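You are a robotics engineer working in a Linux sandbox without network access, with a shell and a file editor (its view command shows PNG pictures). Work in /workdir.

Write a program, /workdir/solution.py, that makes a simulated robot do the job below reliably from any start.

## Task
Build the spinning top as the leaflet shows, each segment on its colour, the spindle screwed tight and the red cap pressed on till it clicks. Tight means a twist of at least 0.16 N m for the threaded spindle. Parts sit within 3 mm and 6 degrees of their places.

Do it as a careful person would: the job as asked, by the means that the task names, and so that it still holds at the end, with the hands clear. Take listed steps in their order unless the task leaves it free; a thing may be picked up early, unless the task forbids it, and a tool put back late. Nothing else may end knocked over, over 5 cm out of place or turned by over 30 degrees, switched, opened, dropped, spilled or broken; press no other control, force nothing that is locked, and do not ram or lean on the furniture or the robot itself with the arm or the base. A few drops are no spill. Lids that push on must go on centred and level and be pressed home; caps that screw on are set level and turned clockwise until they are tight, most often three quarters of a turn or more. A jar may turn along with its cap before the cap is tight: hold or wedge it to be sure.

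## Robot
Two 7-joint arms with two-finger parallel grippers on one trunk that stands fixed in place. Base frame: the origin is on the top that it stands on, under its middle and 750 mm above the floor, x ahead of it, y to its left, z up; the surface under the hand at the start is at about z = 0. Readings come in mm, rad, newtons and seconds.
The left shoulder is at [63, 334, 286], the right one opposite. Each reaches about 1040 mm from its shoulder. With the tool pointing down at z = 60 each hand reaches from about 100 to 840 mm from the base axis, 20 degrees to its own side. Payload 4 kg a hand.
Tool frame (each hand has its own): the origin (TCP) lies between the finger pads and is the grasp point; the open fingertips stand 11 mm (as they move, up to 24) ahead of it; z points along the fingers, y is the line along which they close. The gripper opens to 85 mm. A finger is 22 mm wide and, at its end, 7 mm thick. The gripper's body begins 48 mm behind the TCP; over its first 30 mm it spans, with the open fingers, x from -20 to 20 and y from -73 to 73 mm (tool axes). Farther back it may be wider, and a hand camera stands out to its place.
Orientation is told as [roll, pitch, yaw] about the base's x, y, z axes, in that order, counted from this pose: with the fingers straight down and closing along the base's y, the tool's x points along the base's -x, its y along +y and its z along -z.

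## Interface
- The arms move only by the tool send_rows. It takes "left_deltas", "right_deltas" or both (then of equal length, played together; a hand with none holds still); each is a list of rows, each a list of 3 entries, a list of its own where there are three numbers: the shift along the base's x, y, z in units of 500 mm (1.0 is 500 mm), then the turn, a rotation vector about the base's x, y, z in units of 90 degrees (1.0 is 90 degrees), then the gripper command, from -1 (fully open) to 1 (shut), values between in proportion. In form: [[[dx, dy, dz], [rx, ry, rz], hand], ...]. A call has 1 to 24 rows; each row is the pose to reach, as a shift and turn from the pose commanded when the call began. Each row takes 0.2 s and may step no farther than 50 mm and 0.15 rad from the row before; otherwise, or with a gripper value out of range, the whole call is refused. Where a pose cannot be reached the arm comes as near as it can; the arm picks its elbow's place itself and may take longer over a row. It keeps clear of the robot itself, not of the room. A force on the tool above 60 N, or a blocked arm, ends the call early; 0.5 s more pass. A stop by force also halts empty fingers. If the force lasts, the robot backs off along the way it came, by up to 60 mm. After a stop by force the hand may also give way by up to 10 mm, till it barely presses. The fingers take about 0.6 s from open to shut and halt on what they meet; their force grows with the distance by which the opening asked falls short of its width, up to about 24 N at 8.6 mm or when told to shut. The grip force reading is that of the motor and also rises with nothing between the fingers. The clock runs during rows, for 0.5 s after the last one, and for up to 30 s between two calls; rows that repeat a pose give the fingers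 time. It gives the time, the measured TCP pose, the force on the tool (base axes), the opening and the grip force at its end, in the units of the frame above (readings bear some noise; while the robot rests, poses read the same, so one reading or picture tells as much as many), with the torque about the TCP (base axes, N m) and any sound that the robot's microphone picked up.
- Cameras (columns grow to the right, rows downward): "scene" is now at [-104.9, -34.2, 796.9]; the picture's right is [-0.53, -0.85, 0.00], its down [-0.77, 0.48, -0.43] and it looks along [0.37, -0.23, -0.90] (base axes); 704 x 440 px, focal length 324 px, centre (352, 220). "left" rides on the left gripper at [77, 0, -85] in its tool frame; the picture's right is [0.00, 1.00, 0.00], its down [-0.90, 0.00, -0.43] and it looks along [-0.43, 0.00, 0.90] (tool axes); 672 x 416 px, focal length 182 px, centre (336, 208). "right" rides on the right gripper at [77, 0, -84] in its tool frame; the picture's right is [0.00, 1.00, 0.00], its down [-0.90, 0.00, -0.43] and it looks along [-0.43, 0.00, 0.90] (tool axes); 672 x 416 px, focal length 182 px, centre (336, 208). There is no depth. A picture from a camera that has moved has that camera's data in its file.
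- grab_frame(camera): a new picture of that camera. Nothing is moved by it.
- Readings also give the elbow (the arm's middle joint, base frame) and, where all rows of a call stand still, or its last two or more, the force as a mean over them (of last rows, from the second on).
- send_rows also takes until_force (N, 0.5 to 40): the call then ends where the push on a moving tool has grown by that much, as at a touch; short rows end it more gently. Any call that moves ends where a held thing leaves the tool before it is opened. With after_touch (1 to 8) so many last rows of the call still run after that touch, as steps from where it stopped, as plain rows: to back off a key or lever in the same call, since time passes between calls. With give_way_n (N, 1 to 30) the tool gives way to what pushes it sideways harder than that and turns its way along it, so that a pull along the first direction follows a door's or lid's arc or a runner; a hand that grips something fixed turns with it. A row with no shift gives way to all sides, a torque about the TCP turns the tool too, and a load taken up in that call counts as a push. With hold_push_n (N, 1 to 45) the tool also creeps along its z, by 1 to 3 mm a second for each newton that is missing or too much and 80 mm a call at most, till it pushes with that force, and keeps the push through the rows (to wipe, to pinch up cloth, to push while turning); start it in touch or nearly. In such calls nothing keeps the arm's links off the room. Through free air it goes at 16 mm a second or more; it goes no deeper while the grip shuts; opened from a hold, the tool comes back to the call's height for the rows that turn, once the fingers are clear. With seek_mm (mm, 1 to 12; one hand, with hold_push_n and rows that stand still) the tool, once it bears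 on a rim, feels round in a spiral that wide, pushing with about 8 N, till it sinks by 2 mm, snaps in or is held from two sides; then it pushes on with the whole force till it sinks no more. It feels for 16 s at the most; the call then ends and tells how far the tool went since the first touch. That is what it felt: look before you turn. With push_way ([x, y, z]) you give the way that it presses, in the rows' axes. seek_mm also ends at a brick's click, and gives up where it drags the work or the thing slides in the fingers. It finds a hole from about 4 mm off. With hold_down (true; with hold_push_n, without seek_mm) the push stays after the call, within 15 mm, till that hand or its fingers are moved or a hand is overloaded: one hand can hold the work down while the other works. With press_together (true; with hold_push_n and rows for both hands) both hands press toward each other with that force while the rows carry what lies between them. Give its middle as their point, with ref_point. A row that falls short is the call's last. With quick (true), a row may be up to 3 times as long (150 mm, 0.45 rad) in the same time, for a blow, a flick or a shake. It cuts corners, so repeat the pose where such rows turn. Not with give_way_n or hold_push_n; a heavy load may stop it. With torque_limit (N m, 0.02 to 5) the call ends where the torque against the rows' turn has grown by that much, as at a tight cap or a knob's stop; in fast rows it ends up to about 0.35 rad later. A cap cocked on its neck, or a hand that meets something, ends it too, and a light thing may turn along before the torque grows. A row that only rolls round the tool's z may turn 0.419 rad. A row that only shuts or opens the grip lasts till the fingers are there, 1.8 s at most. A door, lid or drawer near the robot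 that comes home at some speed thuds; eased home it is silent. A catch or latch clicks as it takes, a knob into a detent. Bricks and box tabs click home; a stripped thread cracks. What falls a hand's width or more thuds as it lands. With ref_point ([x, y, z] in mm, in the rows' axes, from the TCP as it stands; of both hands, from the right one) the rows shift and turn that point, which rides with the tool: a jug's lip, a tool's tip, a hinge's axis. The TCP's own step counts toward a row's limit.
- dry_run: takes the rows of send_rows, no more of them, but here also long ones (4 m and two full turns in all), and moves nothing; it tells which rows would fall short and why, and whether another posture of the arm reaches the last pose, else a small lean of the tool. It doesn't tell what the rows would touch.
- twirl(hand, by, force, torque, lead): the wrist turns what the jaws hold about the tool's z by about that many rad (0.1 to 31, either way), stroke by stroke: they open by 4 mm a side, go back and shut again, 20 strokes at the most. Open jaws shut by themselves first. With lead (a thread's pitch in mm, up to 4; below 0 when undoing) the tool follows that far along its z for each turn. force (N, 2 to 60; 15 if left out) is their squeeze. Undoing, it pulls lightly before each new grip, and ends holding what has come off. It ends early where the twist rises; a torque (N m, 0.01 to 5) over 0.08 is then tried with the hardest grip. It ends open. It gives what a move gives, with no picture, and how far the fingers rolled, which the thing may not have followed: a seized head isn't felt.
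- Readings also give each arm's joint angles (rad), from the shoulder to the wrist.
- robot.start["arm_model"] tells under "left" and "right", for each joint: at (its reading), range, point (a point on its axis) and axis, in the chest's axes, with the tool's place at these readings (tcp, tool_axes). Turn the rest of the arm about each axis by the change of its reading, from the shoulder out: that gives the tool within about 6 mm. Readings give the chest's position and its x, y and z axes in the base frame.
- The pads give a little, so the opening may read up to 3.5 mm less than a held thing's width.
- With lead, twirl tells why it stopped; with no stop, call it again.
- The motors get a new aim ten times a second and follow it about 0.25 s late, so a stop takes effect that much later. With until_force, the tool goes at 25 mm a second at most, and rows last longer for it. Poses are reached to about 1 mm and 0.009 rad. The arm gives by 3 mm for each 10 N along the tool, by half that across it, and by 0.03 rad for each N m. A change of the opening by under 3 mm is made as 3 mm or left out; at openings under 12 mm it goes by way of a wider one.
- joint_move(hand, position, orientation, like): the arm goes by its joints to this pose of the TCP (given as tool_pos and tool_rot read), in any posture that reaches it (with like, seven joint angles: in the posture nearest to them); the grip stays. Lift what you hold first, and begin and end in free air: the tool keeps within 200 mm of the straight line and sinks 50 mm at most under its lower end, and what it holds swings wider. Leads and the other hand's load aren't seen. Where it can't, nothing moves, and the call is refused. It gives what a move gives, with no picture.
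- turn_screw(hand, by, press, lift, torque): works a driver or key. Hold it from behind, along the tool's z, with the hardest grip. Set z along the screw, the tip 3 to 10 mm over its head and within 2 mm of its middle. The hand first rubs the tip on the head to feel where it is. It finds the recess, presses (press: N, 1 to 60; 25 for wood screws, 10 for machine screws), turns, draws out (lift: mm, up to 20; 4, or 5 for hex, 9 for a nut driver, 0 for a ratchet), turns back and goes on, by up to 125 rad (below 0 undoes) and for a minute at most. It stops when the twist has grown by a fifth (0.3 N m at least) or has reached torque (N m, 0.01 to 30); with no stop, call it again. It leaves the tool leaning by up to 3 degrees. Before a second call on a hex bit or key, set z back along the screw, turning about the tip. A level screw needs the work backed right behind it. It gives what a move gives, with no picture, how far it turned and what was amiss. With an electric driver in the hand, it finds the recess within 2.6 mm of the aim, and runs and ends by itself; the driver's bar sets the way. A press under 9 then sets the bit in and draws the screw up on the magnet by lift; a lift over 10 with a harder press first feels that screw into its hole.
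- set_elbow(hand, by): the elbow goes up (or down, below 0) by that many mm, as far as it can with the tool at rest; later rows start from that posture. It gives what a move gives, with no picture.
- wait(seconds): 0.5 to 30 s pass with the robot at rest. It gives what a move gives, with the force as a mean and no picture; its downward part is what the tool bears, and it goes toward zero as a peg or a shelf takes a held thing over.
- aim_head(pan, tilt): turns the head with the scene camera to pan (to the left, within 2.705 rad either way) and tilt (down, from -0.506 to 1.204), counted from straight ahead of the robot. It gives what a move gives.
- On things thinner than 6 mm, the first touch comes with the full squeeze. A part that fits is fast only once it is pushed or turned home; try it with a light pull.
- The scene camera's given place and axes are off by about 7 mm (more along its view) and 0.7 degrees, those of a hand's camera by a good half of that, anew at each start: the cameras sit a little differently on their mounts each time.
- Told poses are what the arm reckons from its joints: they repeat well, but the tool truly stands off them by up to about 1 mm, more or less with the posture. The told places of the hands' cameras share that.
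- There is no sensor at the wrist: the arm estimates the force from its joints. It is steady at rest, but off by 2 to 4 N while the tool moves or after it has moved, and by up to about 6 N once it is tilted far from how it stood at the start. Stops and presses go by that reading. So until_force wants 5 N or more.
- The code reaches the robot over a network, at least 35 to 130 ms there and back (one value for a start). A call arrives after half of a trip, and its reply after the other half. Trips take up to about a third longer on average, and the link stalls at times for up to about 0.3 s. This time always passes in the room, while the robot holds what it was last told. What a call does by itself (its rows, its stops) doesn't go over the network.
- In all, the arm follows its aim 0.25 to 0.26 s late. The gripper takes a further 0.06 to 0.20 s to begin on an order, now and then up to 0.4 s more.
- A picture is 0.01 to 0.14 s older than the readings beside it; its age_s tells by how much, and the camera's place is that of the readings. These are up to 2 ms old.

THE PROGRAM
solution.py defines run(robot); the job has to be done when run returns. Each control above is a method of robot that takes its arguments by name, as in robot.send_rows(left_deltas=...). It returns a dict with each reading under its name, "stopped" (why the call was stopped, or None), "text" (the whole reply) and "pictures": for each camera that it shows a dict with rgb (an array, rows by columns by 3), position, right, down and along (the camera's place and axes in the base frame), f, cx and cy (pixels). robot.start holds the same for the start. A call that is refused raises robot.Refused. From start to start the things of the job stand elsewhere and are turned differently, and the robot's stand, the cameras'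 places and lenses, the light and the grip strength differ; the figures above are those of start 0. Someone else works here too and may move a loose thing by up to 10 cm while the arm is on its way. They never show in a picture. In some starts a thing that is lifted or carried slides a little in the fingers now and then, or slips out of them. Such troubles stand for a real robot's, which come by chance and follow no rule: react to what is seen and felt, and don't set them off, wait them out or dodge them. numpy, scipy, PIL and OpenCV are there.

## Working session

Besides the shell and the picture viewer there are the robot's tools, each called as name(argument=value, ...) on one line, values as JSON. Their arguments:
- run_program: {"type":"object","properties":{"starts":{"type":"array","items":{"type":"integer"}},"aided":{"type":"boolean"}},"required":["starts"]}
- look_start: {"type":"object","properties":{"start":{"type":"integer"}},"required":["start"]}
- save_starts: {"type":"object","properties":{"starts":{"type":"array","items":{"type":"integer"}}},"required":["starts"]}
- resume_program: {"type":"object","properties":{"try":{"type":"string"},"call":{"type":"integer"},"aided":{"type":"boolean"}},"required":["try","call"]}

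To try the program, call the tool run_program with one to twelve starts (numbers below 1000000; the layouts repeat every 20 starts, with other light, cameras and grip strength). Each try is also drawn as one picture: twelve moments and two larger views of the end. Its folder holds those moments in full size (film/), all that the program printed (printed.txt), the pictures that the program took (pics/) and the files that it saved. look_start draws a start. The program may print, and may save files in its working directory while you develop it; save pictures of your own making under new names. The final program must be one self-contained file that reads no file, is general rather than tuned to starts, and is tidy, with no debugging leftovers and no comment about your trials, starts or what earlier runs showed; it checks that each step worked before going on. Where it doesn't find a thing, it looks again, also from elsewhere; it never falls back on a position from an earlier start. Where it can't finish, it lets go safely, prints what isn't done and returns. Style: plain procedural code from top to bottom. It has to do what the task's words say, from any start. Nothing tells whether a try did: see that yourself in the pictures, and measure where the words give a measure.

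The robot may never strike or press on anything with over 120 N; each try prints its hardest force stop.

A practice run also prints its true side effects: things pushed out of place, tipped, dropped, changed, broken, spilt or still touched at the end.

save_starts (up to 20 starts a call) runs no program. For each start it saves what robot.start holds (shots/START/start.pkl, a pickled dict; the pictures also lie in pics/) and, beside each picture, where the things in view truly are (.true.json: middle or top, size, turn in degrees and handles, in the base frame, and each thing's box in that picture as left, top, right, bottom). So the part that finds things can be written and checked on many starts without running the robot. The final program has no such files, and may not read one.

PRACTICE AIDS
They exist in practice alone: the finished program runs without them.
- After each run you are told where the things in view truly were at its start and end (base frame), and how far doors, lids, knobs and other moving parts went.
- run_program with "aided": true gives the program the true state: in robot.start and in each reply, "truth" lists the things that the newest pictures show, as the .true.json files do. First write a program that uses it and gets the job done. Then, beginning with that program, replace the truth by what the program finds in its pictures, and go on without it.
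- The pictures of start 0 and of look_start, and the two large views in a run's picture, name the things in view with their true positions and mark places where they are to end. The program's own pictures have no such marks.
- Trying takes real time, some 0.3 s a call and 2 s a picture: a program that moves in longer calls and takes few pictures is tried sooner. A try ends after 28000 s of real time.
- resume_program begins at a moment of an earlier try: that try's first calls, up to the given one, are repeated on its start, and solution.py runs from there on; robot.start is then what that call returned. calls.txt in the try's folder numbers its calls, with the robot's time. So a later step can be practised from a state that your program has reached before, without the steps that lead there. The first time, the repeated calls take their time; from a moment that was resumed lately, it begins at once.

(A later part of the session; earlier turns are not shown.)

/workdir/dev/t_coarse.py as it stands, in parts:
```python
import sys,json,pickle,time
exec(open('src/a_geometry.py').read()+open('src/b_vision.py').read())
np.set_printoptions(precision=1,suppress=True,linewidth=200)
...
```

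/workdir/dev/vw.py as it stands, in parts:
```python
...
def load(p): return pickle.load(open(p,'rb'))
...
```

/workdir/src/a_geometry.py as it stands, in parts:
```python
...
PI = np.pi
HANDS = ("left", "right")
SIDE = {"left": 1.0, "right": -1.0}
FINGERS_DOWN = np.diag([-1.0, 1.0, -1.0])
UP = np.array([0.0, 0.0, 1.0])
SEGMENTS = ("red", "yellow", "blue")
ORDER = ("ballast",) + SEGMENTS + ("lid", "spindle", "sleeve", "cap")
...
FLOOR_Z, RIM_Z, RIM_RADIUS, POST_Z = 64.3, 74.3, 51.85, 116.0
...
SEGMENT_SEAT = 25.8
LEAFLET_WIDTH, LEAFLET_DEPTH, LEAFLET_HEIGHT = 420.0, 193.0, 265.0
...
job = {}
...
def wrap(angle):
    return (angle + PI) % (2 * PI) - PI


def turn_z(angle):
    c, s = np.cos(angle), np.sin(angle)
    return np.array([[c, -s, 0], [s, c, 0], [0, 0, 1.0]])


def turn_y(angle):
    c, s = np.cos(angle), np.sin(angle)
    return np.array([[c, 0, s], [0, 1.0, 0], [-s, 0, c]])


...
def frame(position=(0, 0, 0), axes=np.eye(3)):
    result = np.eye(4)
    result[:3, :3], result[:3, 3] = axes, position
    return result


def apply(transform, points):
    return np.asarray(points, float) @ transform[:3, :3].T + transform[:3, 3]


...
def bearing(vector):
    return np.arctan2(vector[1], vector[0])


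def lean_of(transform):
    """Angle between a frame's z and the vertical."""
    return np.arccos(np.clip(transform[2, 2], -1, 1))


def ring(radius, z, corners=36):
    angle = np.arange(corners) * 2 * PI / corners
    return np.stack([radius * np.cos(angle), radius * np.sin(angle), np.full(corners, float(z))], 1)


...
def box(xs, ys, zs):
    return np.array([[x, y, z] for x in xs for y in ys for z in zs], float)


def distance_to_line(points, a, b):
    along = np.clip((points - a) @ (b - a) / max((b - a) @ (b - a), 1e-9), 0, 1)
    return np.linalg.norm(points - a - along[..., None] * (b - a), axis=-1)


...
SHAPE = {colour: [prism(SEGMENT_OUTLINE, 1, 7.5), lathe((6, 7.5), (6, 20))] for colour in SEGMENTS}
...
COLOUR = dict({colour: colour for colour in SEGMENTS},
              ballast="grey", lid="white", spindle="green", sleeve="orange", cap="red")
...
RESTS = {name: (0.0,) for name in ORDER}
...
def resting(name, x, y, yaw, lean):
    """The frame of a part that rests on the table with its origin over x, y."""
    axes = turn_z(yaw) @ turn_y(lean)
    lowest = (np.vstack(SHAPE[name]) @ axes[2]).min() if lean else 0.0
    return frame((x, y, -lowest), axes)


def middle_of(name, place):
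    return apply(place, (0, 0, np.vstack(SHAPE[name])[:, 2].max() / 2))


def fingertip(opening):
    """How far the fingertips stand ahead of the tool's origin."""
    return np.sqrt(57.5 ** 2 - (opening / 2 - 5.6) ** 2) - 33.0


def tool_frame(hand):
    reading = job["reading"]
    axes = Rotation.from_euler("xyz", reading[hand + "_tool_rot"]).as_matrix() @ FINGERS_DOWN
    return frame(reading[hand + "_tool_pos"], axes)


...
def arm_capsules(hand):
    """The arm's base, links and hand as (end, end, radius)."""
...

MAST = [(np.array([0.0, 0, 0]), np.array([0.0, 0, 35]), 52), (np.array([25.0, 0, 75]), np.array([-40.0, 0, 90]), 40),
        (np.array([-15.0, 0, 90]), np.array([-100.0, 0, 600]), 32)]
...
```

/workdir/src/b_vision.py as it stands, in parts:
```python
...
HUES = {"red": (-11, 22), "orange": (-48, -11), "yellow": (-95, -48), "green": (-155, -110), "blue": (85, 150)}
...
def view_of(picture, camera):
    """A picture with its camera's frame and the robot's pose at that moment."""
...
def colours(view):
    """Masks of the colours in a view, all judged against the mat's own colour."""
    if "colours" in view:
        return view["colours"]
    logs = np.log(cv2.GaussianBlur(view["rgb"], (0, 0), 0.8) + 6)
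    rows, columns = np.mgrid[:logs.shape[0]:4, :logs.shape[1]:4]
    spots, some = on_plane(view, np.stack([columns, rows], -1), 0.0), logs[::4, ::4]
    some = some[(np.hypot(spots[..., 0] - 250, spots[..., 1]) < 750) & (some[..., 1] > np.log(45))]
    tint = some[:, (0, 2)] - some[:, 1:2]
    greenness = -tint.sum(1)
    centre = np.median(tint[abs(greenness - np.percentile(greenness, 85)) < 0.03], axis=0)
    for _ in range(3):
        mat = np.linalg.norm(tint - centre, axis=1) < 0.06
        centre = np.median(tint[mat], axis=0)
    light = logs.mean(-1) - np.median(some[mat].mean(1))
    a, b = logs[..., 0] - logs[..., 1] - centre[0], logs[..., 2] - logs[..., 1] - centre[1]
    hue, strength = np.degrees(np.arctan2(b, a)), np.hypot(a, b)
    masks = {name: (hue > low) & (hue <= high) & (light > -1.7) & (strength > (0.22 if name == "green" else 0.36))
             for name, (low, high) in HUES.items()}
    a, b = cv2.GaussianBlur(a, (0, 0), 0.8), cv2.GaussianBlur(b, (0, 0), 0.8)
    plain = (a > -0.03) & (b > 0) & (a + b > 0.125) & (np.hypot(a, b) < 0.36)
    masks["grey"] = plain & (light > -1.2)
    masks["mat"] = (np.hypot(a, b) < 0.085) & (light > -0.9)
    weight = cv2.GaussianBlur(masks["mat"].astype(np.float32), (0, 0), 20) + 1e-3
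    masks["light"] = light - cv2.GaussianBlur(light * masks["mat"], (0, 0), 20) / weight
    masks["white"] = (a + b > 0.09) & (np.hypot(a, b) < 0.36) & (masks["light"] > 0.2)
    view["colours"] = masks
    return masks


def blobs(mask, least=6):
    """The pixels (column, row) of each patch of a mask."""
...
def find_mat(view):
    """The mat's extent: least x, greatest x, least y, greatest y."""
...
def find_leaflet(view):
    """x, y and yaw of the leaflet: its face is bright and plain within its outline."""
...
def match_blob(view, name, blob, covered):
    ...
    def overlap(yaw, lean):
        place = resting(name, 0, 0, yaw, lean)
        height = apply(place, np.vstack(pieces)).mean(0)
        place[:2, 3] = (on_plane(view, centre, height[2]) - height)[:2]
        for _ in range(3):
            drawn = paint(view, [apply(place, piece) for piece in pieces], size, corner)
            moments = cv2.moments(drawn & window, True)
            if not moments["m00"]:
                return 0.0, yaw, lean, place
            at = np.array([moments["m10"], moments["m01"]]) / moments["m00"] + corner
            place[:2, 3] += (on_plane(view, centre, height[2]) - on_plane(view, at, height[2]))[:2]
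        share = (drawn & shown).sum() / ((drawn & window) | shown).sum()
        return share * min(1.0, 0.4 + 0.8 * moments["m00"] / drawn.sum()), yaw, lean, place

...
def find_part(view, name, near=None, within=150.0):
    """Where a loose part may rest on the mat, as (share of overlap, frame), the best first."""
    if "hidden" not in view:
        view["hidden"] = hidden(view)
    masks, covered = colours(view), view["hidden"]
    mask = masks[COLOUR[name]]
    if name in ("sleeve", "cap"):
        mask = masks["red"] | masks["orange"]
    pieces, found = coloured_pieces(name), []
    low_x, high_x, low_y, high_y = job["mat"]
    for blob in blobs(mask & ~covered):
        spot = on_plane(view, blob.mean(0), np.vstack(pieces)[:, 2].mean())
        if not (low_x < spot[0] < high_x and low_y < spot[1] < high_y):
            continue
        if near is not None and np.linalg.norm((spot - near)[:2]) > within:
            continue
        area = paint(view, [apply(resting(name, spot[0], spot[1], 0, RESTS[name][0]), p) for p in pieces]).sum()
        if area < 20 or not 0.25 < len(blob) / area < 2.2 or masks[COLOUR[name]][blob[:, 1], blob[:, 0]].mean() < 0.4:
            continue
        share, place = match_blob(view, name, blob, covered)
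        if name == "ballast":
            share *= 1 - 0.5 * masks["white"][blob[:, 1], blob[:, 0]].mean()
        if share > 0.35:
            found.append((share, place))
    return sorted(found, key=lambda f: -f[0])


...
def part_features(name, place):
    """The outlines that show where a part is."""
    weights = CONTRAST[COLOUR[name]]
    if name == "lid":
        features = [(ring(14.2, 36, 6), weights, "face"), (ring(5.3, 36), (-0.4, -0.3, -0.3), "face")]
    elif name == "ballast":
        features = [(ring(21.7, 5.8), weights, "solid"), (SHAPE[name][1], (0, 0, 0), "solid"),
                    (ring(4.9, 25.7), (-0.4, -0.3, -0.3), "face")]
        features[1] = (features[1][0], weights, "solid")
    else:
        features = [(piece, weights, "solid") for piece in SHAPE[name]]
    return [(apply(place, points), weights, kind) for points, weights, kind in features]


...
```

```bash
cd /workdir
python3 - <<'EOF'
import re
p='src/b_vision.py'; s=open(p).read()
s=s.replace('''    masks["grey"] = plain & (light > -1.2)
''','''    masks["strength"] = strength
    coloured = cv2.dilate(np.uint8(np.any([masks[name] for name in HUES], axis=0)), np.ones((9, 9), np.uint8))
    masks["grey"] = plain & (light > -1.2) & (coloured == 0)
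''')
s=s.replace('''    for blob in blobs(mask & ~covered):
        spot =''','''    for blob in blobs(mask & ~covered):
        if COLOUR[name] in HUES:
            strength = masks["strength"][blob[:, 1], blob[:, 0]]
            blob = blob[strength > 0.45 * np.percentile(strength, 80)]
        spot =''')
s=s.replace('''        share = (drawn & shown).sum() / ((drawn & window) | shown).sum()
''','''        share = (drawn & shown).sum() / ((drawn & window) | shown).sum() - 0.1 * (lean != RESTS[name][0])
''')
s=s.replace('''        features = [(ring(21.7, 5.8), weights, "solid"), (SHAPE[name][1], (0, 0, 0), "solid"),
                    (ring(4.9, 25.7), (-0.4, -0.3, -0.3), "face")]
        features[1] = (features[1][0], weights, "solid")
''','''        features = [(ring(21.7, 5.8), weights, "solid"), (SHAPE[name][1], weights, "solid"),
                    (ring(4.9, 25.7), (-0.4, -0.3, -0.3), "face")]
''')
open(p,'w').write(s)
p='src/a_geometry.py'; s=open(p).read()
s=s.replace("(np.array([25.0, 0, 75]), np.array([-40.0, 0, 90]), 40)","(np.array([38.0, 0, 75]), np.array([-40.0, 0, 90]), 38)")
open(p,'w').write(s)
EOF
cat > src/c_plan.py <<'EOF'

# ---------------------------------------------------------------- planning
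# A pose is x, y, z, heading, pitch. The camera rides behind the heading, and with a pitch
# above 0 the hand leans forward over its fingers, so that the camera is on its upper side.

UPPER_ARM, FOREARM, WRIST = 420.8, 314.3, 309.5
CAMERA_OFFSET = 77.0
HEADINGS = np.arange(24) * PI / 12


def pose_frame(pose):
    return frame(pose[:3], turn_z(pose[3]) @ turn_y(pose[4]) @ FINGERS_DOWN)


def pose_now(hand):
    tool = tool_frame(hand)
    heading = bearing(tool[:3, 1]) - PI / 2
    fingers = turn_z(-heading) @ tool[:3, 2]
    return np.r_[tool[:3, 3], heading, np.arctan2(-fingers[0], -fingers[2])]


def raised(pose, by):
    return pose + (0, 0, by, 0, 0)


def shoulder(hand):
    return np.array([63.0, 334.0 * SIDE[hand], 286.0])


def home(hand):
    return np.array([340.0, 330.0 * SIDE[hand], 380.0, SIDE[hand] * 2.6, 0.0])


def other(hand):
    return HANDS[1 - HANDS.index(hand)]


def postures(hand, tools):
    """Joint angles that reach tool frames with the elbow up, and where elbow and wrist then are."""
    wrist = tools[:, :3, 3] - WRIST * tools[:, :3, 2]
    span = wrist - shoulder(hand)
    length, around = np.linalg.norm(span, axis=1), bearing(span.T)
    bend = np.arccos(np.clip((length ** 2 - UPPER_ARM ** 2 - FOREARM ** 2) / (2 * UPPER_ARM * FOREARM), -1, 1))
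    lean = np.arccos(span[:, 2] / length) - np.arctan2(FOREARM * np.sin(bend), UPPER_ARM + FOREARM * np.cos(bend))
    forearm = Rotation.from_euler("ZY", np.c_[around, lean + bend]).as_matrix()
    m = forearm.transpose(0, 2, 1) @ tools[:, :3, :3]
    angles = np.c_[-SIDE[hand] * around, lean, np.zeros(len(tools)), bend,
                   SIDE[hand] * np.arctan2(m[:, 1, 2], m[:, 0, 2]), np.arccos(np.clip(m[:, 2, 2], -1, 1)),
                   wrap(PI + SIDE[hand] * np.arctan2(m[:, 2, 1], -m[:, 2, 0]))]
    return angles, wrist - FOREARM * forearm[:, :, 2], wrist


def joint_room(angles):
    """How far the joints stay from their ends and from folding the wrist straight."""
    return np.min([2.8 - abs(angles[:, 0]), 2.5 - angles[:, 3], angles[:, 3] - 0.45, 2.2 - abs(angles[:, 4]),
                   angles[:, 5] - 0.15, 1.92 - angles[:, 5], 2.8 - abs(angles[:, 6])], axis=0)


def hand_balls(opening):
    """The hand as balls (x, y, z, radius) in the tool frame; the pads come first."""
    half, tip = opening / 2, fingertip(opening)
    pads = np.c_[box((-11, 0, 11), (-half - 7, -half, half, half + 7), (tip, tip - 12, tip - 25)), np.zeros(36)]
    links = [(0, s * y, z, r) for s in (-1, 1) for y, z, r in (
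        (half + 13, tip - 40, 15), (half + 22, tip - 54, 13), (45 + half / 2.1, -55, 14),
        (54 + half / 5, -80, 14), (20, -70, 25))]
    rest = [(0, 0, z, 46) for z in range(-95, -340, -35)]
    rest += [(80, -12, -97, 28), (80, 12, -97, 28), (50, 0, -120, 28), (55, -25, -175, 34), (55, 25, -175, 34)]
    return np.vstack([pads, links, rest])


def gap_to_cylinder(points, centre, radius, top):
    out = np.linalg.norm(points[..., :2] - centre[:2], axis=-1) - radius
    over = points[..., 2] - top
    return np.hypot(np.maximum(out, 0), np.maximum(over, 0)) + np.minimum(np.maximum(out, over), 0)


def footprint(name, place):
    """Upright cylinders (centre, radius, top) that hold a loose part."""
    if name in SEGMENTS:
        return [(apply(place, (0, y, 0)), r, 21) for y, r in ((-26, 16), (0, 24), (26, 16))]
    if name == "spindle" and lean_of(place) > 1:
        return [(apply(place, (0, 0, z)), r, top) for z, r, top in ((7, 16, 28), (30, 12, 16), (54, 12, 12))]
    points = apply(place, np.vstack(SHAPE[name]))
    centre = middle_of(name, place)
    return [(centre, np.linalg.norm((points - centre)[:, :2], axis=1).max(), points[:, 2].max())]


def gap_to_room(points, skip=()):
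    """Distance of points from the walls, the leaflet, the top on its stand and the loose parts."""
    _, front, right, left = job["mat"]
    gaps = [front - 20 - points[..., 0], left - 20 - points[..., 1],
            np.maximum(points[..., 1] - right, points[..., 2] - 220)]
    x, y, yaw = job["leaflet"]
    local = (points - (x, y, 0)) @ turn_z(yaw)
    slope = np.arctan2(LEAFLET_HEIGHT, LEAFLET_DEPTH)
    face = local[..., 2] * np.cos(slope) - (local[..., 0] + LEAFLET_DEPTH / 2) * np.sin(slope)
    gaps.append(np.max([face, abs(local[..., 1]) - LEAFLET_WIDTH / 2, local[..., 2] - LEAFLET_HEIGHT,
                        -local[..., 0] - LEAFLET_DEPTH / 2], axis=0) - 10)
    cylinders = [c for name, place in job["things"].items() if name not in skip for c in footprint(name, place)]
    gaps += [gap_to_cylinder(points, centre, radius + 4, top) for centre, radius, top in cylinders]
    if "body" not in skip:
        body = job["body"]["scene"]
        local = (points - body[:3, 3]) @ body[:3, :3]
        gaps += [np.maximum(abs(local[..., :2]).max(-1) - 60, local[..., 2] - 13),
                 gap_to_cylinder(points, body[:3, 3], 58, 88), gap_to_cylinder(points, body[:3, 3], 15, job["top"])]
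    return np.min(gaps, axis=0)


def gap_to_robot(points, capsules):
    return np.min([distance_to_line(points, a, b) - radius for a, b, radius in capsules], axis=0)


def clearance(hand, poses, opening, skip=(), load=None):
    """For each pose: the least gap round the hand and its load, and the arm's joint angles."""
    tools = np.array([pose_frame(pose) for pose in poses])
    balls = hand_balls(opening)
    if load is not None:
        balls = np.vstack([np.c_[load, np.zeros(len(load))], balls])
    points = np.einsum("nij,kj->nki", tools[:, :3, :3], balls[:, :3]) + tools[:, None, :3, 3]
    others = job["parked"][other(hand)] + MAST
    own = [(shoulder(hand) * (1, 1, 0), shoulder(hand), 52)]
    gaps = np.minimum(gap_to_room(points, skip), gap_to_robot(points, others + own))
    over_table = np.where(balls[:, 3] > 0, points[..., 2] - 4, np.where(points[..., 2] > -0.5, np.inf, -1))
    gaps = (np.minimum(gaps, over_table) - balls[:, 3]).min(1)
    angles, elbow, wrist = postures(hand, tools)
    links = np.concatenate([np.linspace(elbow, wrist, 6, axis=1),
                            np.linspace(0.6 * elbow + 0.4 * shoulder(hand), elbow, 3, axis=1)], axis=1)
    return np.minimum(gaps, np.minimum(gap_to_robot(links, others) - 35, gap_to_room(links) - 60).min(1)), angles


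def pose_costs(hand, poses, opening, skip=(), load=None):
    """How awkward each pose is; infinite where it cannot be taken."""
    gaps, angles = clearance(hand, poses, opening, skip, load)
    room = joint_room(angles)
    cost = 3 * np.clip(1 - gaps / 30, 0, 1) ** 2 + 2 * np.clip(1 - room / 0.35, 0, 1) ** 2 + 0.2 * angles[:, 4] ** 2
    return np.where((gaps > 0) & (room > 0), cost, np.inf)


def column_costs(hand, poses, opening, skip=(), load=None, heights=(0, 30, 70)):
    """The same for coming straight down into each pose."""
    return np.max([pose_costs(hand, raised(np.array(poses), by), opening, skip, load) for by in heights], axis=0)


def steps_between(a, b, pivot=None):
    """Poses in small steps from a to b: straight, or swinging round a pivot."""
    count = int(np.ceil(max(np.linalg.norm(b[:3] - a[:3]) / (30 if pivot is None else 24),
                            np.linalg.norm(b[3:] - a[3:]) / 0.11, 1e-9)))
    poses = np.linspace(a, b, count + 1)[1:]
    if pivot is not None:
        spoke_a, spoke_b, share = (a[:2] - pivot[:2]), (b[:2] - pivot[:2]), np.arange(1, count + 1) / count
        angle = bearing(spoke_a) + share * (bearing(spoke_b) - bearing(spoke_a))
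        radius = (1 - share) * np.linalg.norm(spoke_a) + share * np.linalg.norm(spoke_b)
        poses[:, :2] = pivot[:2] + radius[:, None] * np.c_[np.cos(angle), np.sin(angle)]
    return poses


def routes(hand, start, goal, opening, skip=(), load=None):
    """Clear ways from pose to pose (up, across, down), the lowest and shortest first."""
    ends, end_angles = clearance(hand, [start, goal], opening, skip, load)
    wanted, least_room = min(14.0, ends.min() - 1), min(0.0, joint_room(end_angles).min()) - 0.02
    unwinds = SIDE[hand] * (end_angles[0, 6] - end_angles[1, 6]) + SIDE[hand] * (end_angles[0, 0] - end_angles[1, 0])
    turn = unwinds + wrap(goal[3] - start[3] - unwinds)
    goal = np.r_[goal[:3], start[3] + turn, goal[4]]
    hub = np.array([300.0, 150.0 * SIDE[hand], 0, 0, 0])
    for height in (0, 110, 160, 220, 290, 370):
        a, b = (np.r_[pose[:2], max(pose[2], height), pose[3:]] for pose in (start, goal))
        via = np.r_[hub[:2], max(a[2], b[2]), (a[3] + b[3]) / 2, 0]
        for across in ([steps_between(a, b)], [steps_between(a, b, shoulder(hand))],
                       [steps_between(a, via, shoulder(hand)), steps_between(via, b, shoulder(hand))]):
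            path = np.vstack([steps_between(start, a)] + across + [steps_between(b, goal)])
            gaps, angles = clearance(hand, path, opening, skip, load)
            if gaps.min() > wanted and joint_room(angles).min() > least_room and \
                    abs(np.diff(np.r_[end_angles[0, 6], angles[:, 6]])).max() < 1:
                yield path


# How each part is held: the width between the pads, the height on its axis that they aim at,
# and the height that they stay above while it stands.
GRIP = {colour: (12.0, 15.0, 9.5) for colour in SEGMENTS}
GRIP.update(ballast=(18.0, 19.0, 10.0), lid=(24.6, 30.0, 23.0), spindle=(26.0, 9.0, 3.5),
            sleeve=(22.0, 27.0, 14.0), cap=(26.0, 9.0, 3.0))
GRIP_LYING = {"spindle": (9.2, 33.0, 2.0), "sleeve": (22.0, 19.0, 2.5), "cap": (26.0, 8.0, 2.5)}
SPARE = 16.0


def lies(place):
    return lean_of(place) > 0.8


def grip_of(name, place):
    return (GRIP_LYING if lies(place) else GRIP)[name]


def grasp_pose(name, place, turn, pitch):
    """The pose that holds a part, with the heading turned so much from the part's own."""
    width, aim, floor = grip_of(name, place)
    heading = bearing(place[:3, 1]) - PI / 2 + turn
    fingers = turn_z(heading) @ turn_y(pitch) @ -UP
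    point = apply(place, (0, 0, aim))
    floor += 0 if lies(place) else place[2, 3]
    depth = min((point[2] - floor - 11 * abs(np.sin(pitch))) / np.cos(pitch), 16.0)
    return np.r_[point + fingers * (depth - fingertip(width)), heading, pitch]


def load_points(name, held):
    """Points on a held part, in the tool frame."""
    return apply(held, np.vstack([piece[::3] if len(piece) > 12 else piece for piece in SHAPE[name]]))


def seat_frames(hand, name):
    """The frames that a part may have on the top, at height 0."""
    body = job["body"][hand] @ frame()
    if name in SEGMENTS:
        return [body @ frame(axes=turn_z(SEGMENTS.index(name) * 2 * PI / 3)) @ frame((SEGMENT_SEAT, 0, 0))]
    return [body @ frame(axes=turn_z(turn)) for turn in (HEADINGS[::4] if name == "lid" else HEADINGS)]


def upright_pose(tool):
    return np.r_[tool[:3, 3], bearing(tool[:3, 1]) - PI / 2, 0.0]


# The height of each part's underside when it is home, and how high the top then stands.
SEAT_Z = dict({colour: FLOOR_Z for colour in SEGMENTS}, ballast=58.0, lid=66.0, spindle=102.0, sleeve=117.0, cap=156.0)


def best_seat(hand, name, held):
    """The easiest of a part's seats for a hand that holds it so, and its cost."""
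    seats = [frame(UP * SEAT_Z[name]) @ seat for seat in seat_frames(hand, name)]
    poses = np.array([upright_pose(seat @ np.linalg.inv(held)) for seat in seats])
    rise = job["top"] + 15 - SEAT_Z[name]
    costs = column_costs(hand, poses, GRIP[name][0] + SPARE, ("body", name), heights=(0, rise))
    if name == "spindle":
        for swing in (-0.9, 0.9):
            costs = costs + np.minimum(pose_costs(hand, poses + (0, 0, 0, swing, 0), 40, ("body", name)), 6)
    costs = costs + 0.05 * abs(postures(hand, np.array([pose_frame(pose) for pose in poses]))[0][:, 6])
    return seats[costs.argmin()], costs.min()


def grasp_options(name, place):
    """Ways to take a part as (cost, hand, turn, pitch, purpose), the best first.

    A part is taken to "fit" it, to "stand" it up, or to "move" it to where it is easier to take.
    """
    if lies(place):
        lean = lean_of(place)
        ways = [(0, p, "stand") for p in lean - np.radians((30, 35, 40, 45, 50))]
        ways += [(PI, p, "stand") for p in np.radians((50, 55, 60, 65, 70)) - lean]
        if name == "sleeve":
            ways += [(turn + PI, pitch, purpose) for turn, pitch, purpose in ways]
        ways += [(turn, p, "move") for turn in (0, PI) for p in np.radians((-30, -15, 0, 15, 30, 45, 60))]
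    else:
        turns = HEADINGS[2::4] - PI / 6 if name == "lid" else HEADINGS
        exact = [side + d for side in (0, PI) for d in (0, -0.3, 0.3)] if name in SEGMENTS else turns
        ways = [(turn, 0.0, "fit") for turn in exact]
        ways += [(turn, p, "move") for turn in turns for p in np.radians((-30, -20, -10, 0, 10, 20, 30, 38))]
    poses = np.array([grasp_pose(name, place, turn, pitch) for turn, pitch, _ in ways])
    options = []
    for hand in job["hands"]:
        costs = column_costs(hand, poses, grip_of(name, place)[0] + SPARE, (name,))
        costs += np.linalg.norm(poses[:, :2] - shoulder(hand)[:2], axis=1) / 800
        seat_cost = None
        for cost, pose, (turn, pitch, purpose) in zip(costs, poses, ways):
            if not np.isfinite(cost):
                continue
            if purpose == "fit":
                if seat_cost is None or name in SEGMENTS:
                    seat_cost = best_seat(hand, name, np.linalg.inv(pose_frame(pose)) @ place)[1]
                cost += seat_cost + (abs(np.sin(turn)) * 2 if name in SEGMENTS else 0)
            elif purpose == "move":
                cost += 5 + 3 * pitch ** 2
            if np.isfinite(cost):
                options.append((cost, hand, turn, pitch, purpose))
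    return sorted(options, key=lambda option: option[0])


def spare_places(hand, name, held, pitch, purpose, opening):
    """Poses that set a held part down on free mat, where it is easy to take next; the best first."""
    xs, ys = np.arange(120.0, 560, 30), np.arange(-560.0, 560, 30)
    spots = np.stack(np.meshgrid(xs, ys, [15.0]), -1).reshape(-1, 3)
    size = np.linalg.norm(np.vstack(SHAPE[name])[:, :2], axis=1).max() + 12
    room = np.minimum(gap_to_room(spots, (name,)), gap_to_robot(spots, MAST) - 60) - size
    away = np.linalg.norm((spots - shoulder(hand))[:, :2], axis=1)
    costs = 2 * np.clip(1 - room / 70, 0, 1) ** 2 + np.linalg.norm(spots[:, :2] - pose_now(hand)[:2], axis=1) / 300
    costs[(room < 12) | (away < 320) | (away > 620)] = np.inf
    level = pose_frame(np.r_[0, 0, 0, 0, pitch]) @ held
    part = apply(level, np.vstack(SHAPE[name]))
    pads = apply(pose_frame(np.r_[0, 0, 0, 0, pitch]), hand_balls(opening - SPARE)[:36, :3])
    tool = np.r_[-middle_of(name, level)[:2], max(-part[:, 2].min(), 1.5 - pads[:, 2].min())]
    options = []
    for index in np.argsort(costs)[:40]:
        if np.isfinite(costs[index]):
            poses = np.array([np.r_[spots[index] * (1, 1, 0) + turn_z(h) @ tool, h, pitch] for h in HEADINGS])
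            total = costs[index] + column_costs(hand, poses, opening, (name,))
            if purpose == "move" and lies(level):
                nexts = [grasp_pose(name, pose_frame(pose) @ held, 0, lean_of(level) - 0.7) for pose in poses]
                total += column_costs(hand, nexts, opening, (name,))
            elif name in SEGMENTS:
                nexts = [grasp_pose(name, pose_frame(pose) @ held, turn, 0) for turn in (0, PI) for pose in poses]
                total += column_costs(hand, nexts, opening, (name,)).reshape(2, -1).max(0).clip(0, 4)
            options += [(cost, pose) for cost, pose in zip(total, poses) if np.isfinite(cost)]
    return [pose for _, pose in sorted(options, key=lambda option: option[0])]

EOF
cat > src/d_motion.py <<'EOF'

# ---------------------------------------------------------------- moving

class Setback(Exception):
    """A step did not work; the part is looked for and tried anew."""


def call(control, **arguments):
    job["reading"] = getattr(job["robot"], control)(**arguments)
    return job["reading"]


def opening_of(hand):
    return job["reading"][hand + "_grip_width"]


def force_on(hand):
    return np.array(job["reading"][hand + "_force"])


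def row(hand, shift=(0, 0, 0), turn=(0, 0, 0)):
    return [[float(v) / 500 for v in shift], [float(v) / (PI / 2) for v in turn], job["grip"][hand]]


def rows_to(hand, poses):
    tool = tool_frame(hand)
    goals = [pose_frame(pose) for pose in poses]
    return [row(hand, goal[:3, 3] - tool[:3, 3], Rotation.from_matrix(goal[:3, :3] @ tool[:3, :3].T).as_rotvec())
            for goal in goals]


def send(hand, rows, **options):
    """Plays rows; True if they all ran."""
    return not call("send_rows", **{hand + "_deltas": rows}, **options)["stopped"]


def shift(hand, by, step=20.0, **options):
    """Moves the hand in a straight line; True if nothing stopped it."""
    count = int(np.ceil(np.linalg.norm(by) / step - 1e-9))
    for done in range(0, count, 24):
        rows = [row(hand, np.asarray(by, float) * (i + 1) / count) for i in range(min(24, count - done))]
        if not send(hand, rows, **options):
            return False
    return True


def lower(hand, z, step=2.0, force=6.0):
    """Goes straight down to a height, or until the hand meets something; True if it got there."""
    return shift(hand, -UP * max(0, round(tool_frame(hand)[2, 3] - z)), step, until_force=force)


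def set_grip(hand, opening):
    job["grip"][hand] = float(np.clip(1 - 2 * opening / 85, -1, 1))
    send(hand, [row(hand)])


def trim(hand, pose):
    """Corrects the hand's pose in the whole millimetres and half degrees in which the arm aims."""
    for _ in range(3):
        tool, goal = tool_frame(hand), pose_frame(pose)
        off = goal[:3, 3] - tool[:3, 3]
        turn = Rotation.from_matrix(goal[:3, :3] @ tool[:3, :3].T).as_rotvec() / np.radians(0.5)
        off, turn = np.round(off) * (abs(off) > 0.56), np.round(turn) * (abs(turn) > 0.65) * np.radians(0.5)
        if np.linalg.norm(off) > 40 or np.linalg.norm(turn) > 0.14:
            raise Setback("the arm is not where it was sent")
        if not (off.any() or turn.any()):
            return
        send(hand, [row(hand, off, turn)])


def in_reach(hand, path):
    """Whether the robot itself says that it can follow a path."""
    picked = np.unique(np.linspace(0, len(path) - 1, 24).round().astype(int))
    try:
        return "short" not in job["robot"].dry_run(**{hand + "_deltas": rows_to(hand, path[picked])})["text"]
    except job["robot"].Refused:
        return False


def follow(hand, path):
    for first in range(0, len(path), 20):
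        if not send(hand, rows_to(hand, path[first:first + 20])):
            raise Setback("the %s arm was stopped: %s" % (hand, job["reading"]["stopped"]))
        if np.linalg.norm(tool_frame(hand)[:3, 3] - path[first:first + 20][-1, :3]) > 8:
            raise Setback("the %s arm fell short" % hand)


def travel(hand, goal, skip=(), load=None, then=()):
    """Takes the hand to a pose by a clear way; then are poses that it must be able to go on to."""
    for path, _ in zip(routes(hand, pose_now(hand), goal, opening_of(hand), skip, load), range(5)):
        if in_reach(hand, np.vstack([path] + [np.tile(pose, (len(path) // 20 + 1, 1)) for pose in then])):
            job["away"].add(hand)
            follow(hand, path)
            return True
    return False


def set_posture(hand, pose):
    """Goes by the joints to a pose high above the table, elbow up."""
    tool = pose_frame(pose)
    angles = Rotation.from_matrix(tool[:3, :3] @ FINGERS_DOWN).as_euler("xyz")
    try:
        call("joint_move", hand=hand, position=pose[:3].tolist(), orientation=angles.tolist(),
             like=postures(hand, tool[None])[0][0].tolist())
    except job["robot"].Refused:
        return False
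    return True


def park(hand):
    """Takes an empty hand to its waiting place."""
    if hand not in job["away"]:
        return
    if not travel(hand, home(hand)):
        shift(hand, UP * max(0.0, home(hand)[2] - tool_frame(hand)[2, 3]), 30)
    angles = job["reading"][hand + "_joint angles"]
    if abs(angles[2]) > 0.45 or np.linalg.norm((pose_now(hand) - home(hand))[:3]) > 10:
        set_posture(hand, home(hand))
    job["away"].discard(hand)
    job["parked"][hand] = arm_capsules(hand)


def look(camera):
    return view_of(call("grab_frame", camera=camera)["pictures"][camera], camera)

EOF
cat > dev/t_plan.py <<'EOF'
import sys,json,pickle,time
exec(''.join(open(f'src/{n}.py').read() for n in('a_geometry','b_vision','c_plan','d_motion')))
np.set_printoptions(precision=1,suppress=True,linewidth=200)
TN={'ballast weight':'ballast','dome lid':'lid','threaded spindle':'spindle','grip sleeve':'sleeve','end cap':'cap'}
def setpose(d,hand,pose):
    T=pose_frame(pose); d[hand+'_tool_pos']=list(pose[:3]); d[hand+'_tool_rot']=Rotation.from_matrix(T[:3,:3]@FINGERS_DOWN).as_euler('xyz'); d[hand+'_joint angles']=postures(hand,T[None])[0][0]
def setup(s):
    d=pickle.load(open(f'shots/{s}/start.pkl','rb')); T={}
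    for c in ['scene','left','right']:
        for t in json.load(open(f'shots/{s}/pics/000_{c}.true.json'))['things']: T[(t['name'],tuple(t['centre']))]=t
    job.clear(); job.update({'reading':d,'arm model':d['arm_model'],'mount':{c:np.zeros(6) for c in('scene','left','right')},'body':{},'top':116,'things':{},'hands':HANDS,'parked':{}})
    v=view_of(d['pictures']['scene'],'scene'); job['mat']=find_mat(v); job['leaflet']=find_leaflet(v); segs=list(SEGMENTS)
    for t in T.values():
        x,y,_=t['centre']; yaw=np.radians(t['yaw'])
        if t['name']=='spinning top body': job['body']={c:frame((x,y,0),turn_z(yaw)) for c in job['mount']}
        elif t['name']=='colour segment': job['things'][segs.pop(0)]=resting('red',x-4.7*np.cos(yaw),y-4.7*np.sin(yaw),yaw,0)
        elif t['name']=='threaded spindle':
            k=find_part(v,'spindle') if job.update(body=job['body'] or {'scene':frame((293,10,0))}) is None else 0
            job['things']['spindle']=k[0][1]
        elif t['name'] in TN: job['things'][TN[t['name']]]=resting(TN[t['name']],x,y,yaw,0)
    for h in HANDS: setpose(d,h,home(h)); job['parked'][h]=arm_capsules(h)
    return d
if __name__=='__main__':
  for s in map(int,sys.argv[1:] or range(20)):
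    d=setup(s); out=[]; t0=time.time()
    for n in ORDER:
        if n not in job['things']: continue
        for step in range(3):
            pl=job['things'][n]; o=grasp_options(n,pl)
            if not o: out.append(f'{n}:NONE{pl[:2,3]}'); break
            c,h,turn,pitch,pur=o[0]; g=grasp_pose(n,pl,turn,pitch); op=grip_of(n,pl)[0]+SPARE
            ok=next(routes(h,home(h),raised(g,60),op),None) is not None; held=np.linalg.inv(pose_frame(g))@pl; L=load_points(n,held)
            if pur=='fit':
                seat,_=best_seat(h,n,held); goal=raised(upright_pose(seat@np.linalg.inv(held)),job['top']+15-SEAT_Z[n])
            else:
                setpose(d,h,raised(g,50)); p2=pitch if pur=='move' else pitch-np.sign(pitch)*lean_of(pl)
                sp=spare_places(h,n,held,p2,pur,op)
                if not sp: out.append(f'{n}:NOSPOT'); break
                goal=raised(sp[0],40); q=pose_frame(sp[0])@held; job['things'][n]=resting(n,q[0,3],q[1,3],bearing(q[:3,1])-PI/2,0 if pur=='stand' else lean_of(pl))
            ok2=next(routes(h,raised(g,50),goal,op-SPARE,(n,),L),None) is not None
            out.append(f"{n[:3]}:{h[0]}{'' if pur=='fit' else pur+str(round(np.degrees(pitch)))} {c:.1f}"+('' if ok else ' NOROUTE1')+('' if ok2 else ' NOROUTE2'))
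            if pur=='fit': break
        job['things'].pop(n); job['top']=max(job['top'],SEAT_Z[n]+np.vstack(SHAPE[n])[:,2].max())
    print(s,f'{time.time()-t0:.0f}s',' | '.join(out))
EOF
python3 dev/t_plan.py
```

```text
0 4s bal:r 1.3 | red:rmove-10 5.6 | red:r 1.7 | yel:r 0.8 | blu:l 0.7 | lid:r 1.7 | spi:rmove0 5.7 | spi:rstand-30 0.7 | spi:r 2.0 | sle:r 1.1 | cap:r 0.9
1 3s bal:lmove-20 6.0 | bal:l 0.9 | red:l 0.7 | yel:l 1.1 | blu:r 1.5 | lid:l 0.9 | spi:rstand-30 0.6 NOROUTE2 | spi:r 0.8 | sle:r 0.5 | cap:rmove-30 6.7 | cap:r 1.1
2 1s bal:l 0.7 | red:l 0.7 | yel:r 3.1 NOROUTE2 | blu:r 0.7 | lid:r 0.7 | spi:lstand-30 0.8 | spi:l 0.7 | sle:r 1.0 | cap:r 1.5
3 4s bal:l 2.1 | red:lmove-30 6.3 | red:l 0.5 | yel:r 1.3 | blu:l 3.1 | lid:r 0.5 | spi:lmove0 5.8 | spi:lstand-30 0.9 | spi:r 0.6 | sle:l 0.7 | cap:l 1.9
4 2s bal:l 2.3 | red:l 0.8 | yel:r 2.4 NOROUTE2 | blu:r 3.0 | lid:r 0.6 | spi:rmove-15 5.8 | spi:rstand-30 0.7 NOROUTE2 | spi:r 0.8 | sle:l 0.8 | cap:r 1.5
5 4s bal:l 1.0 | red:rmove10 5.9 NOROUTE2 | red:r 0.7 | yel:l 0.8 | blu:lmove-20 5.7 | blu:l 0.8 | lid:r 0.6 | spi:lstand-30 1.0 | spi:lmove-20 6.3 | spi:l 2.5 | sle:l 0.6 | cap:l 0.8
6 4s bal:r 3.4 | red:l 1.3 | yel:r 2.1 | blu:lmove-20 5.7 | blu:l 0.5 | lid:r 0.6 | spi:lmove0 6.0 | spi:lstand-40 1.1 | spi:l 0.7 | sle:l 0.7 | cap:l 0.7
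7 7s bal:lmove-20 5.7 | bal:l 0.9 | red:r 0.7 | yel:lmove-20 5.8 | yel:l 0.6 | blu:lmove-30 6.1 | blu:l 0.7 | lid:l 0.6 | spi:rmove0 5.7 | spi:rstand-30 0.7 NOROUTE2 | spi:r 0.7 | sle:lmove10 5.9 | sle:rmove-20 5.7 | sle:l 0.6 | cap:lmove-20 6.9 | cap:l 3.1
8 2s bal:r 3.6 | red:l 3.0 | yel:r 0.7 | lid:l 1.6 | spi:rstand-30 1.4 NOROUTE2 | spi:r 0.9 | sle:r 0.8 | cap:rmove-20 5.7 | cap:r 1.2
9 3s bal:r 0.6 | red:r 0.6 | yel:l 2.2 | blu:l 1.7 | lid:l 0.6 | spi:lmove0 5.8 | spi:rstand-30 0.4 NOROUTE2 | spi:l 0.8 | sle:r 1.1 | cap:rmove-20 5.7 | cap:r 1.1
10 3s bal:r 0.6 | red:r 3.1 | yel:r 3.3 | blu:r 1.0 | lid:rmove-20 5.8 | lid:r 0.7 | spi:lstand-30 0.7 | spi:lmove10 6.0 | spi:l 0.7 | sle:l 2.6 | cap:l 1.2
11 2s bal:r 1.0 | red:r 1.1 | yel:r 0.6 | blu:l 0.6 | lid:l 0.7 | spi:rstand-30 0.6 NOROUTE2 | spi:r 0.7 | sle:r 2.1 | cap:r 1.5
12 2s bal:l 0.6 | red:l 1.0 | yel:l 1.0 | blu:r 1.1 | lid:l 0.7 | spi:rstand-30 0.6 NOROUTE2 | spi:r 0.8 | sle:l 0.9 NOROUTE2 | cap:rmove-20 5.7 | cap:r 1.1
13 3s bal:l 0.6 | red:l 0.6 | yel:r 1.5 | blu:l 1.2 | lid:r 2.3 | spi:lmove-15 6.0 | spi:lstand-35 1.3 NOROUTE2 | spi:lmove-20 6.3 | cap:lmove10 6.0 NOROUTE1 | cap:lmove10 5.9 | cap:lmove10 5.9
14 1s bal:l 2.0 | red:r 0.9 NOROUTE2 | yel:l 1.3 | blu:r 2.3 | lid:r 0.5 | spi:rstand-35 0.5 | spi:r 0.6 | sle:r 0.7 | cap:r 0.6
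15 6s bal:l 1.5 | red:lmove-30 6.7 | red:l 1.3 | yel:l 1.5 | blu:rmove-10 6.9 NOROUTE1 NOROUTE2 | blu:rmove0 5.7 | blu:rmove0 5.7 | lid:l 1.3 | spi:rstand-30 1.0 | spi:l 2.8 | sle:l 3.0 | cap:l 1.6
16 2s bal:lmove-30 6.6 | bal:l 0.9 | red:r 0.9 | yel:l 0.7 | blu:l 0.9 | lid:r 0.8 | spindle:NOSPOT | sle:l 0.6 | cap:l 0.8
17 2s bal:lmove-20 5.7 | bal:l 0.9 | red:r 1.2 | yel:l 1.2 | blu:r 2.0 NOROUTE1 NOROUTE2 | lid:l 0.7 | spi:rstand-30 0.5 | spi:r 0.6 | sle:l 0.6 | cap:l 0.8
18 2s bal:r 0.6 | red:r 0.7 | yel:l 0.7 | blu:l 0.6 | lid:l 0.6 | spi:rstand-30 0.7 | spi:r 0.6 | sle:l 0.7 NOROUTE2 | cap:r 2.2
19 3s bal:r 0.6 | red:l 0.5 | yel:l 2.1 | blu:r 0.8 | lid:l 0.6 | spi:lmove0 5.7 | spi:rstand-35 0.5 | spi:r 0.7 | sle:rmove-20 5.7 | sle:r 0.8 | cap:l 1.6 NOROUTE2
```

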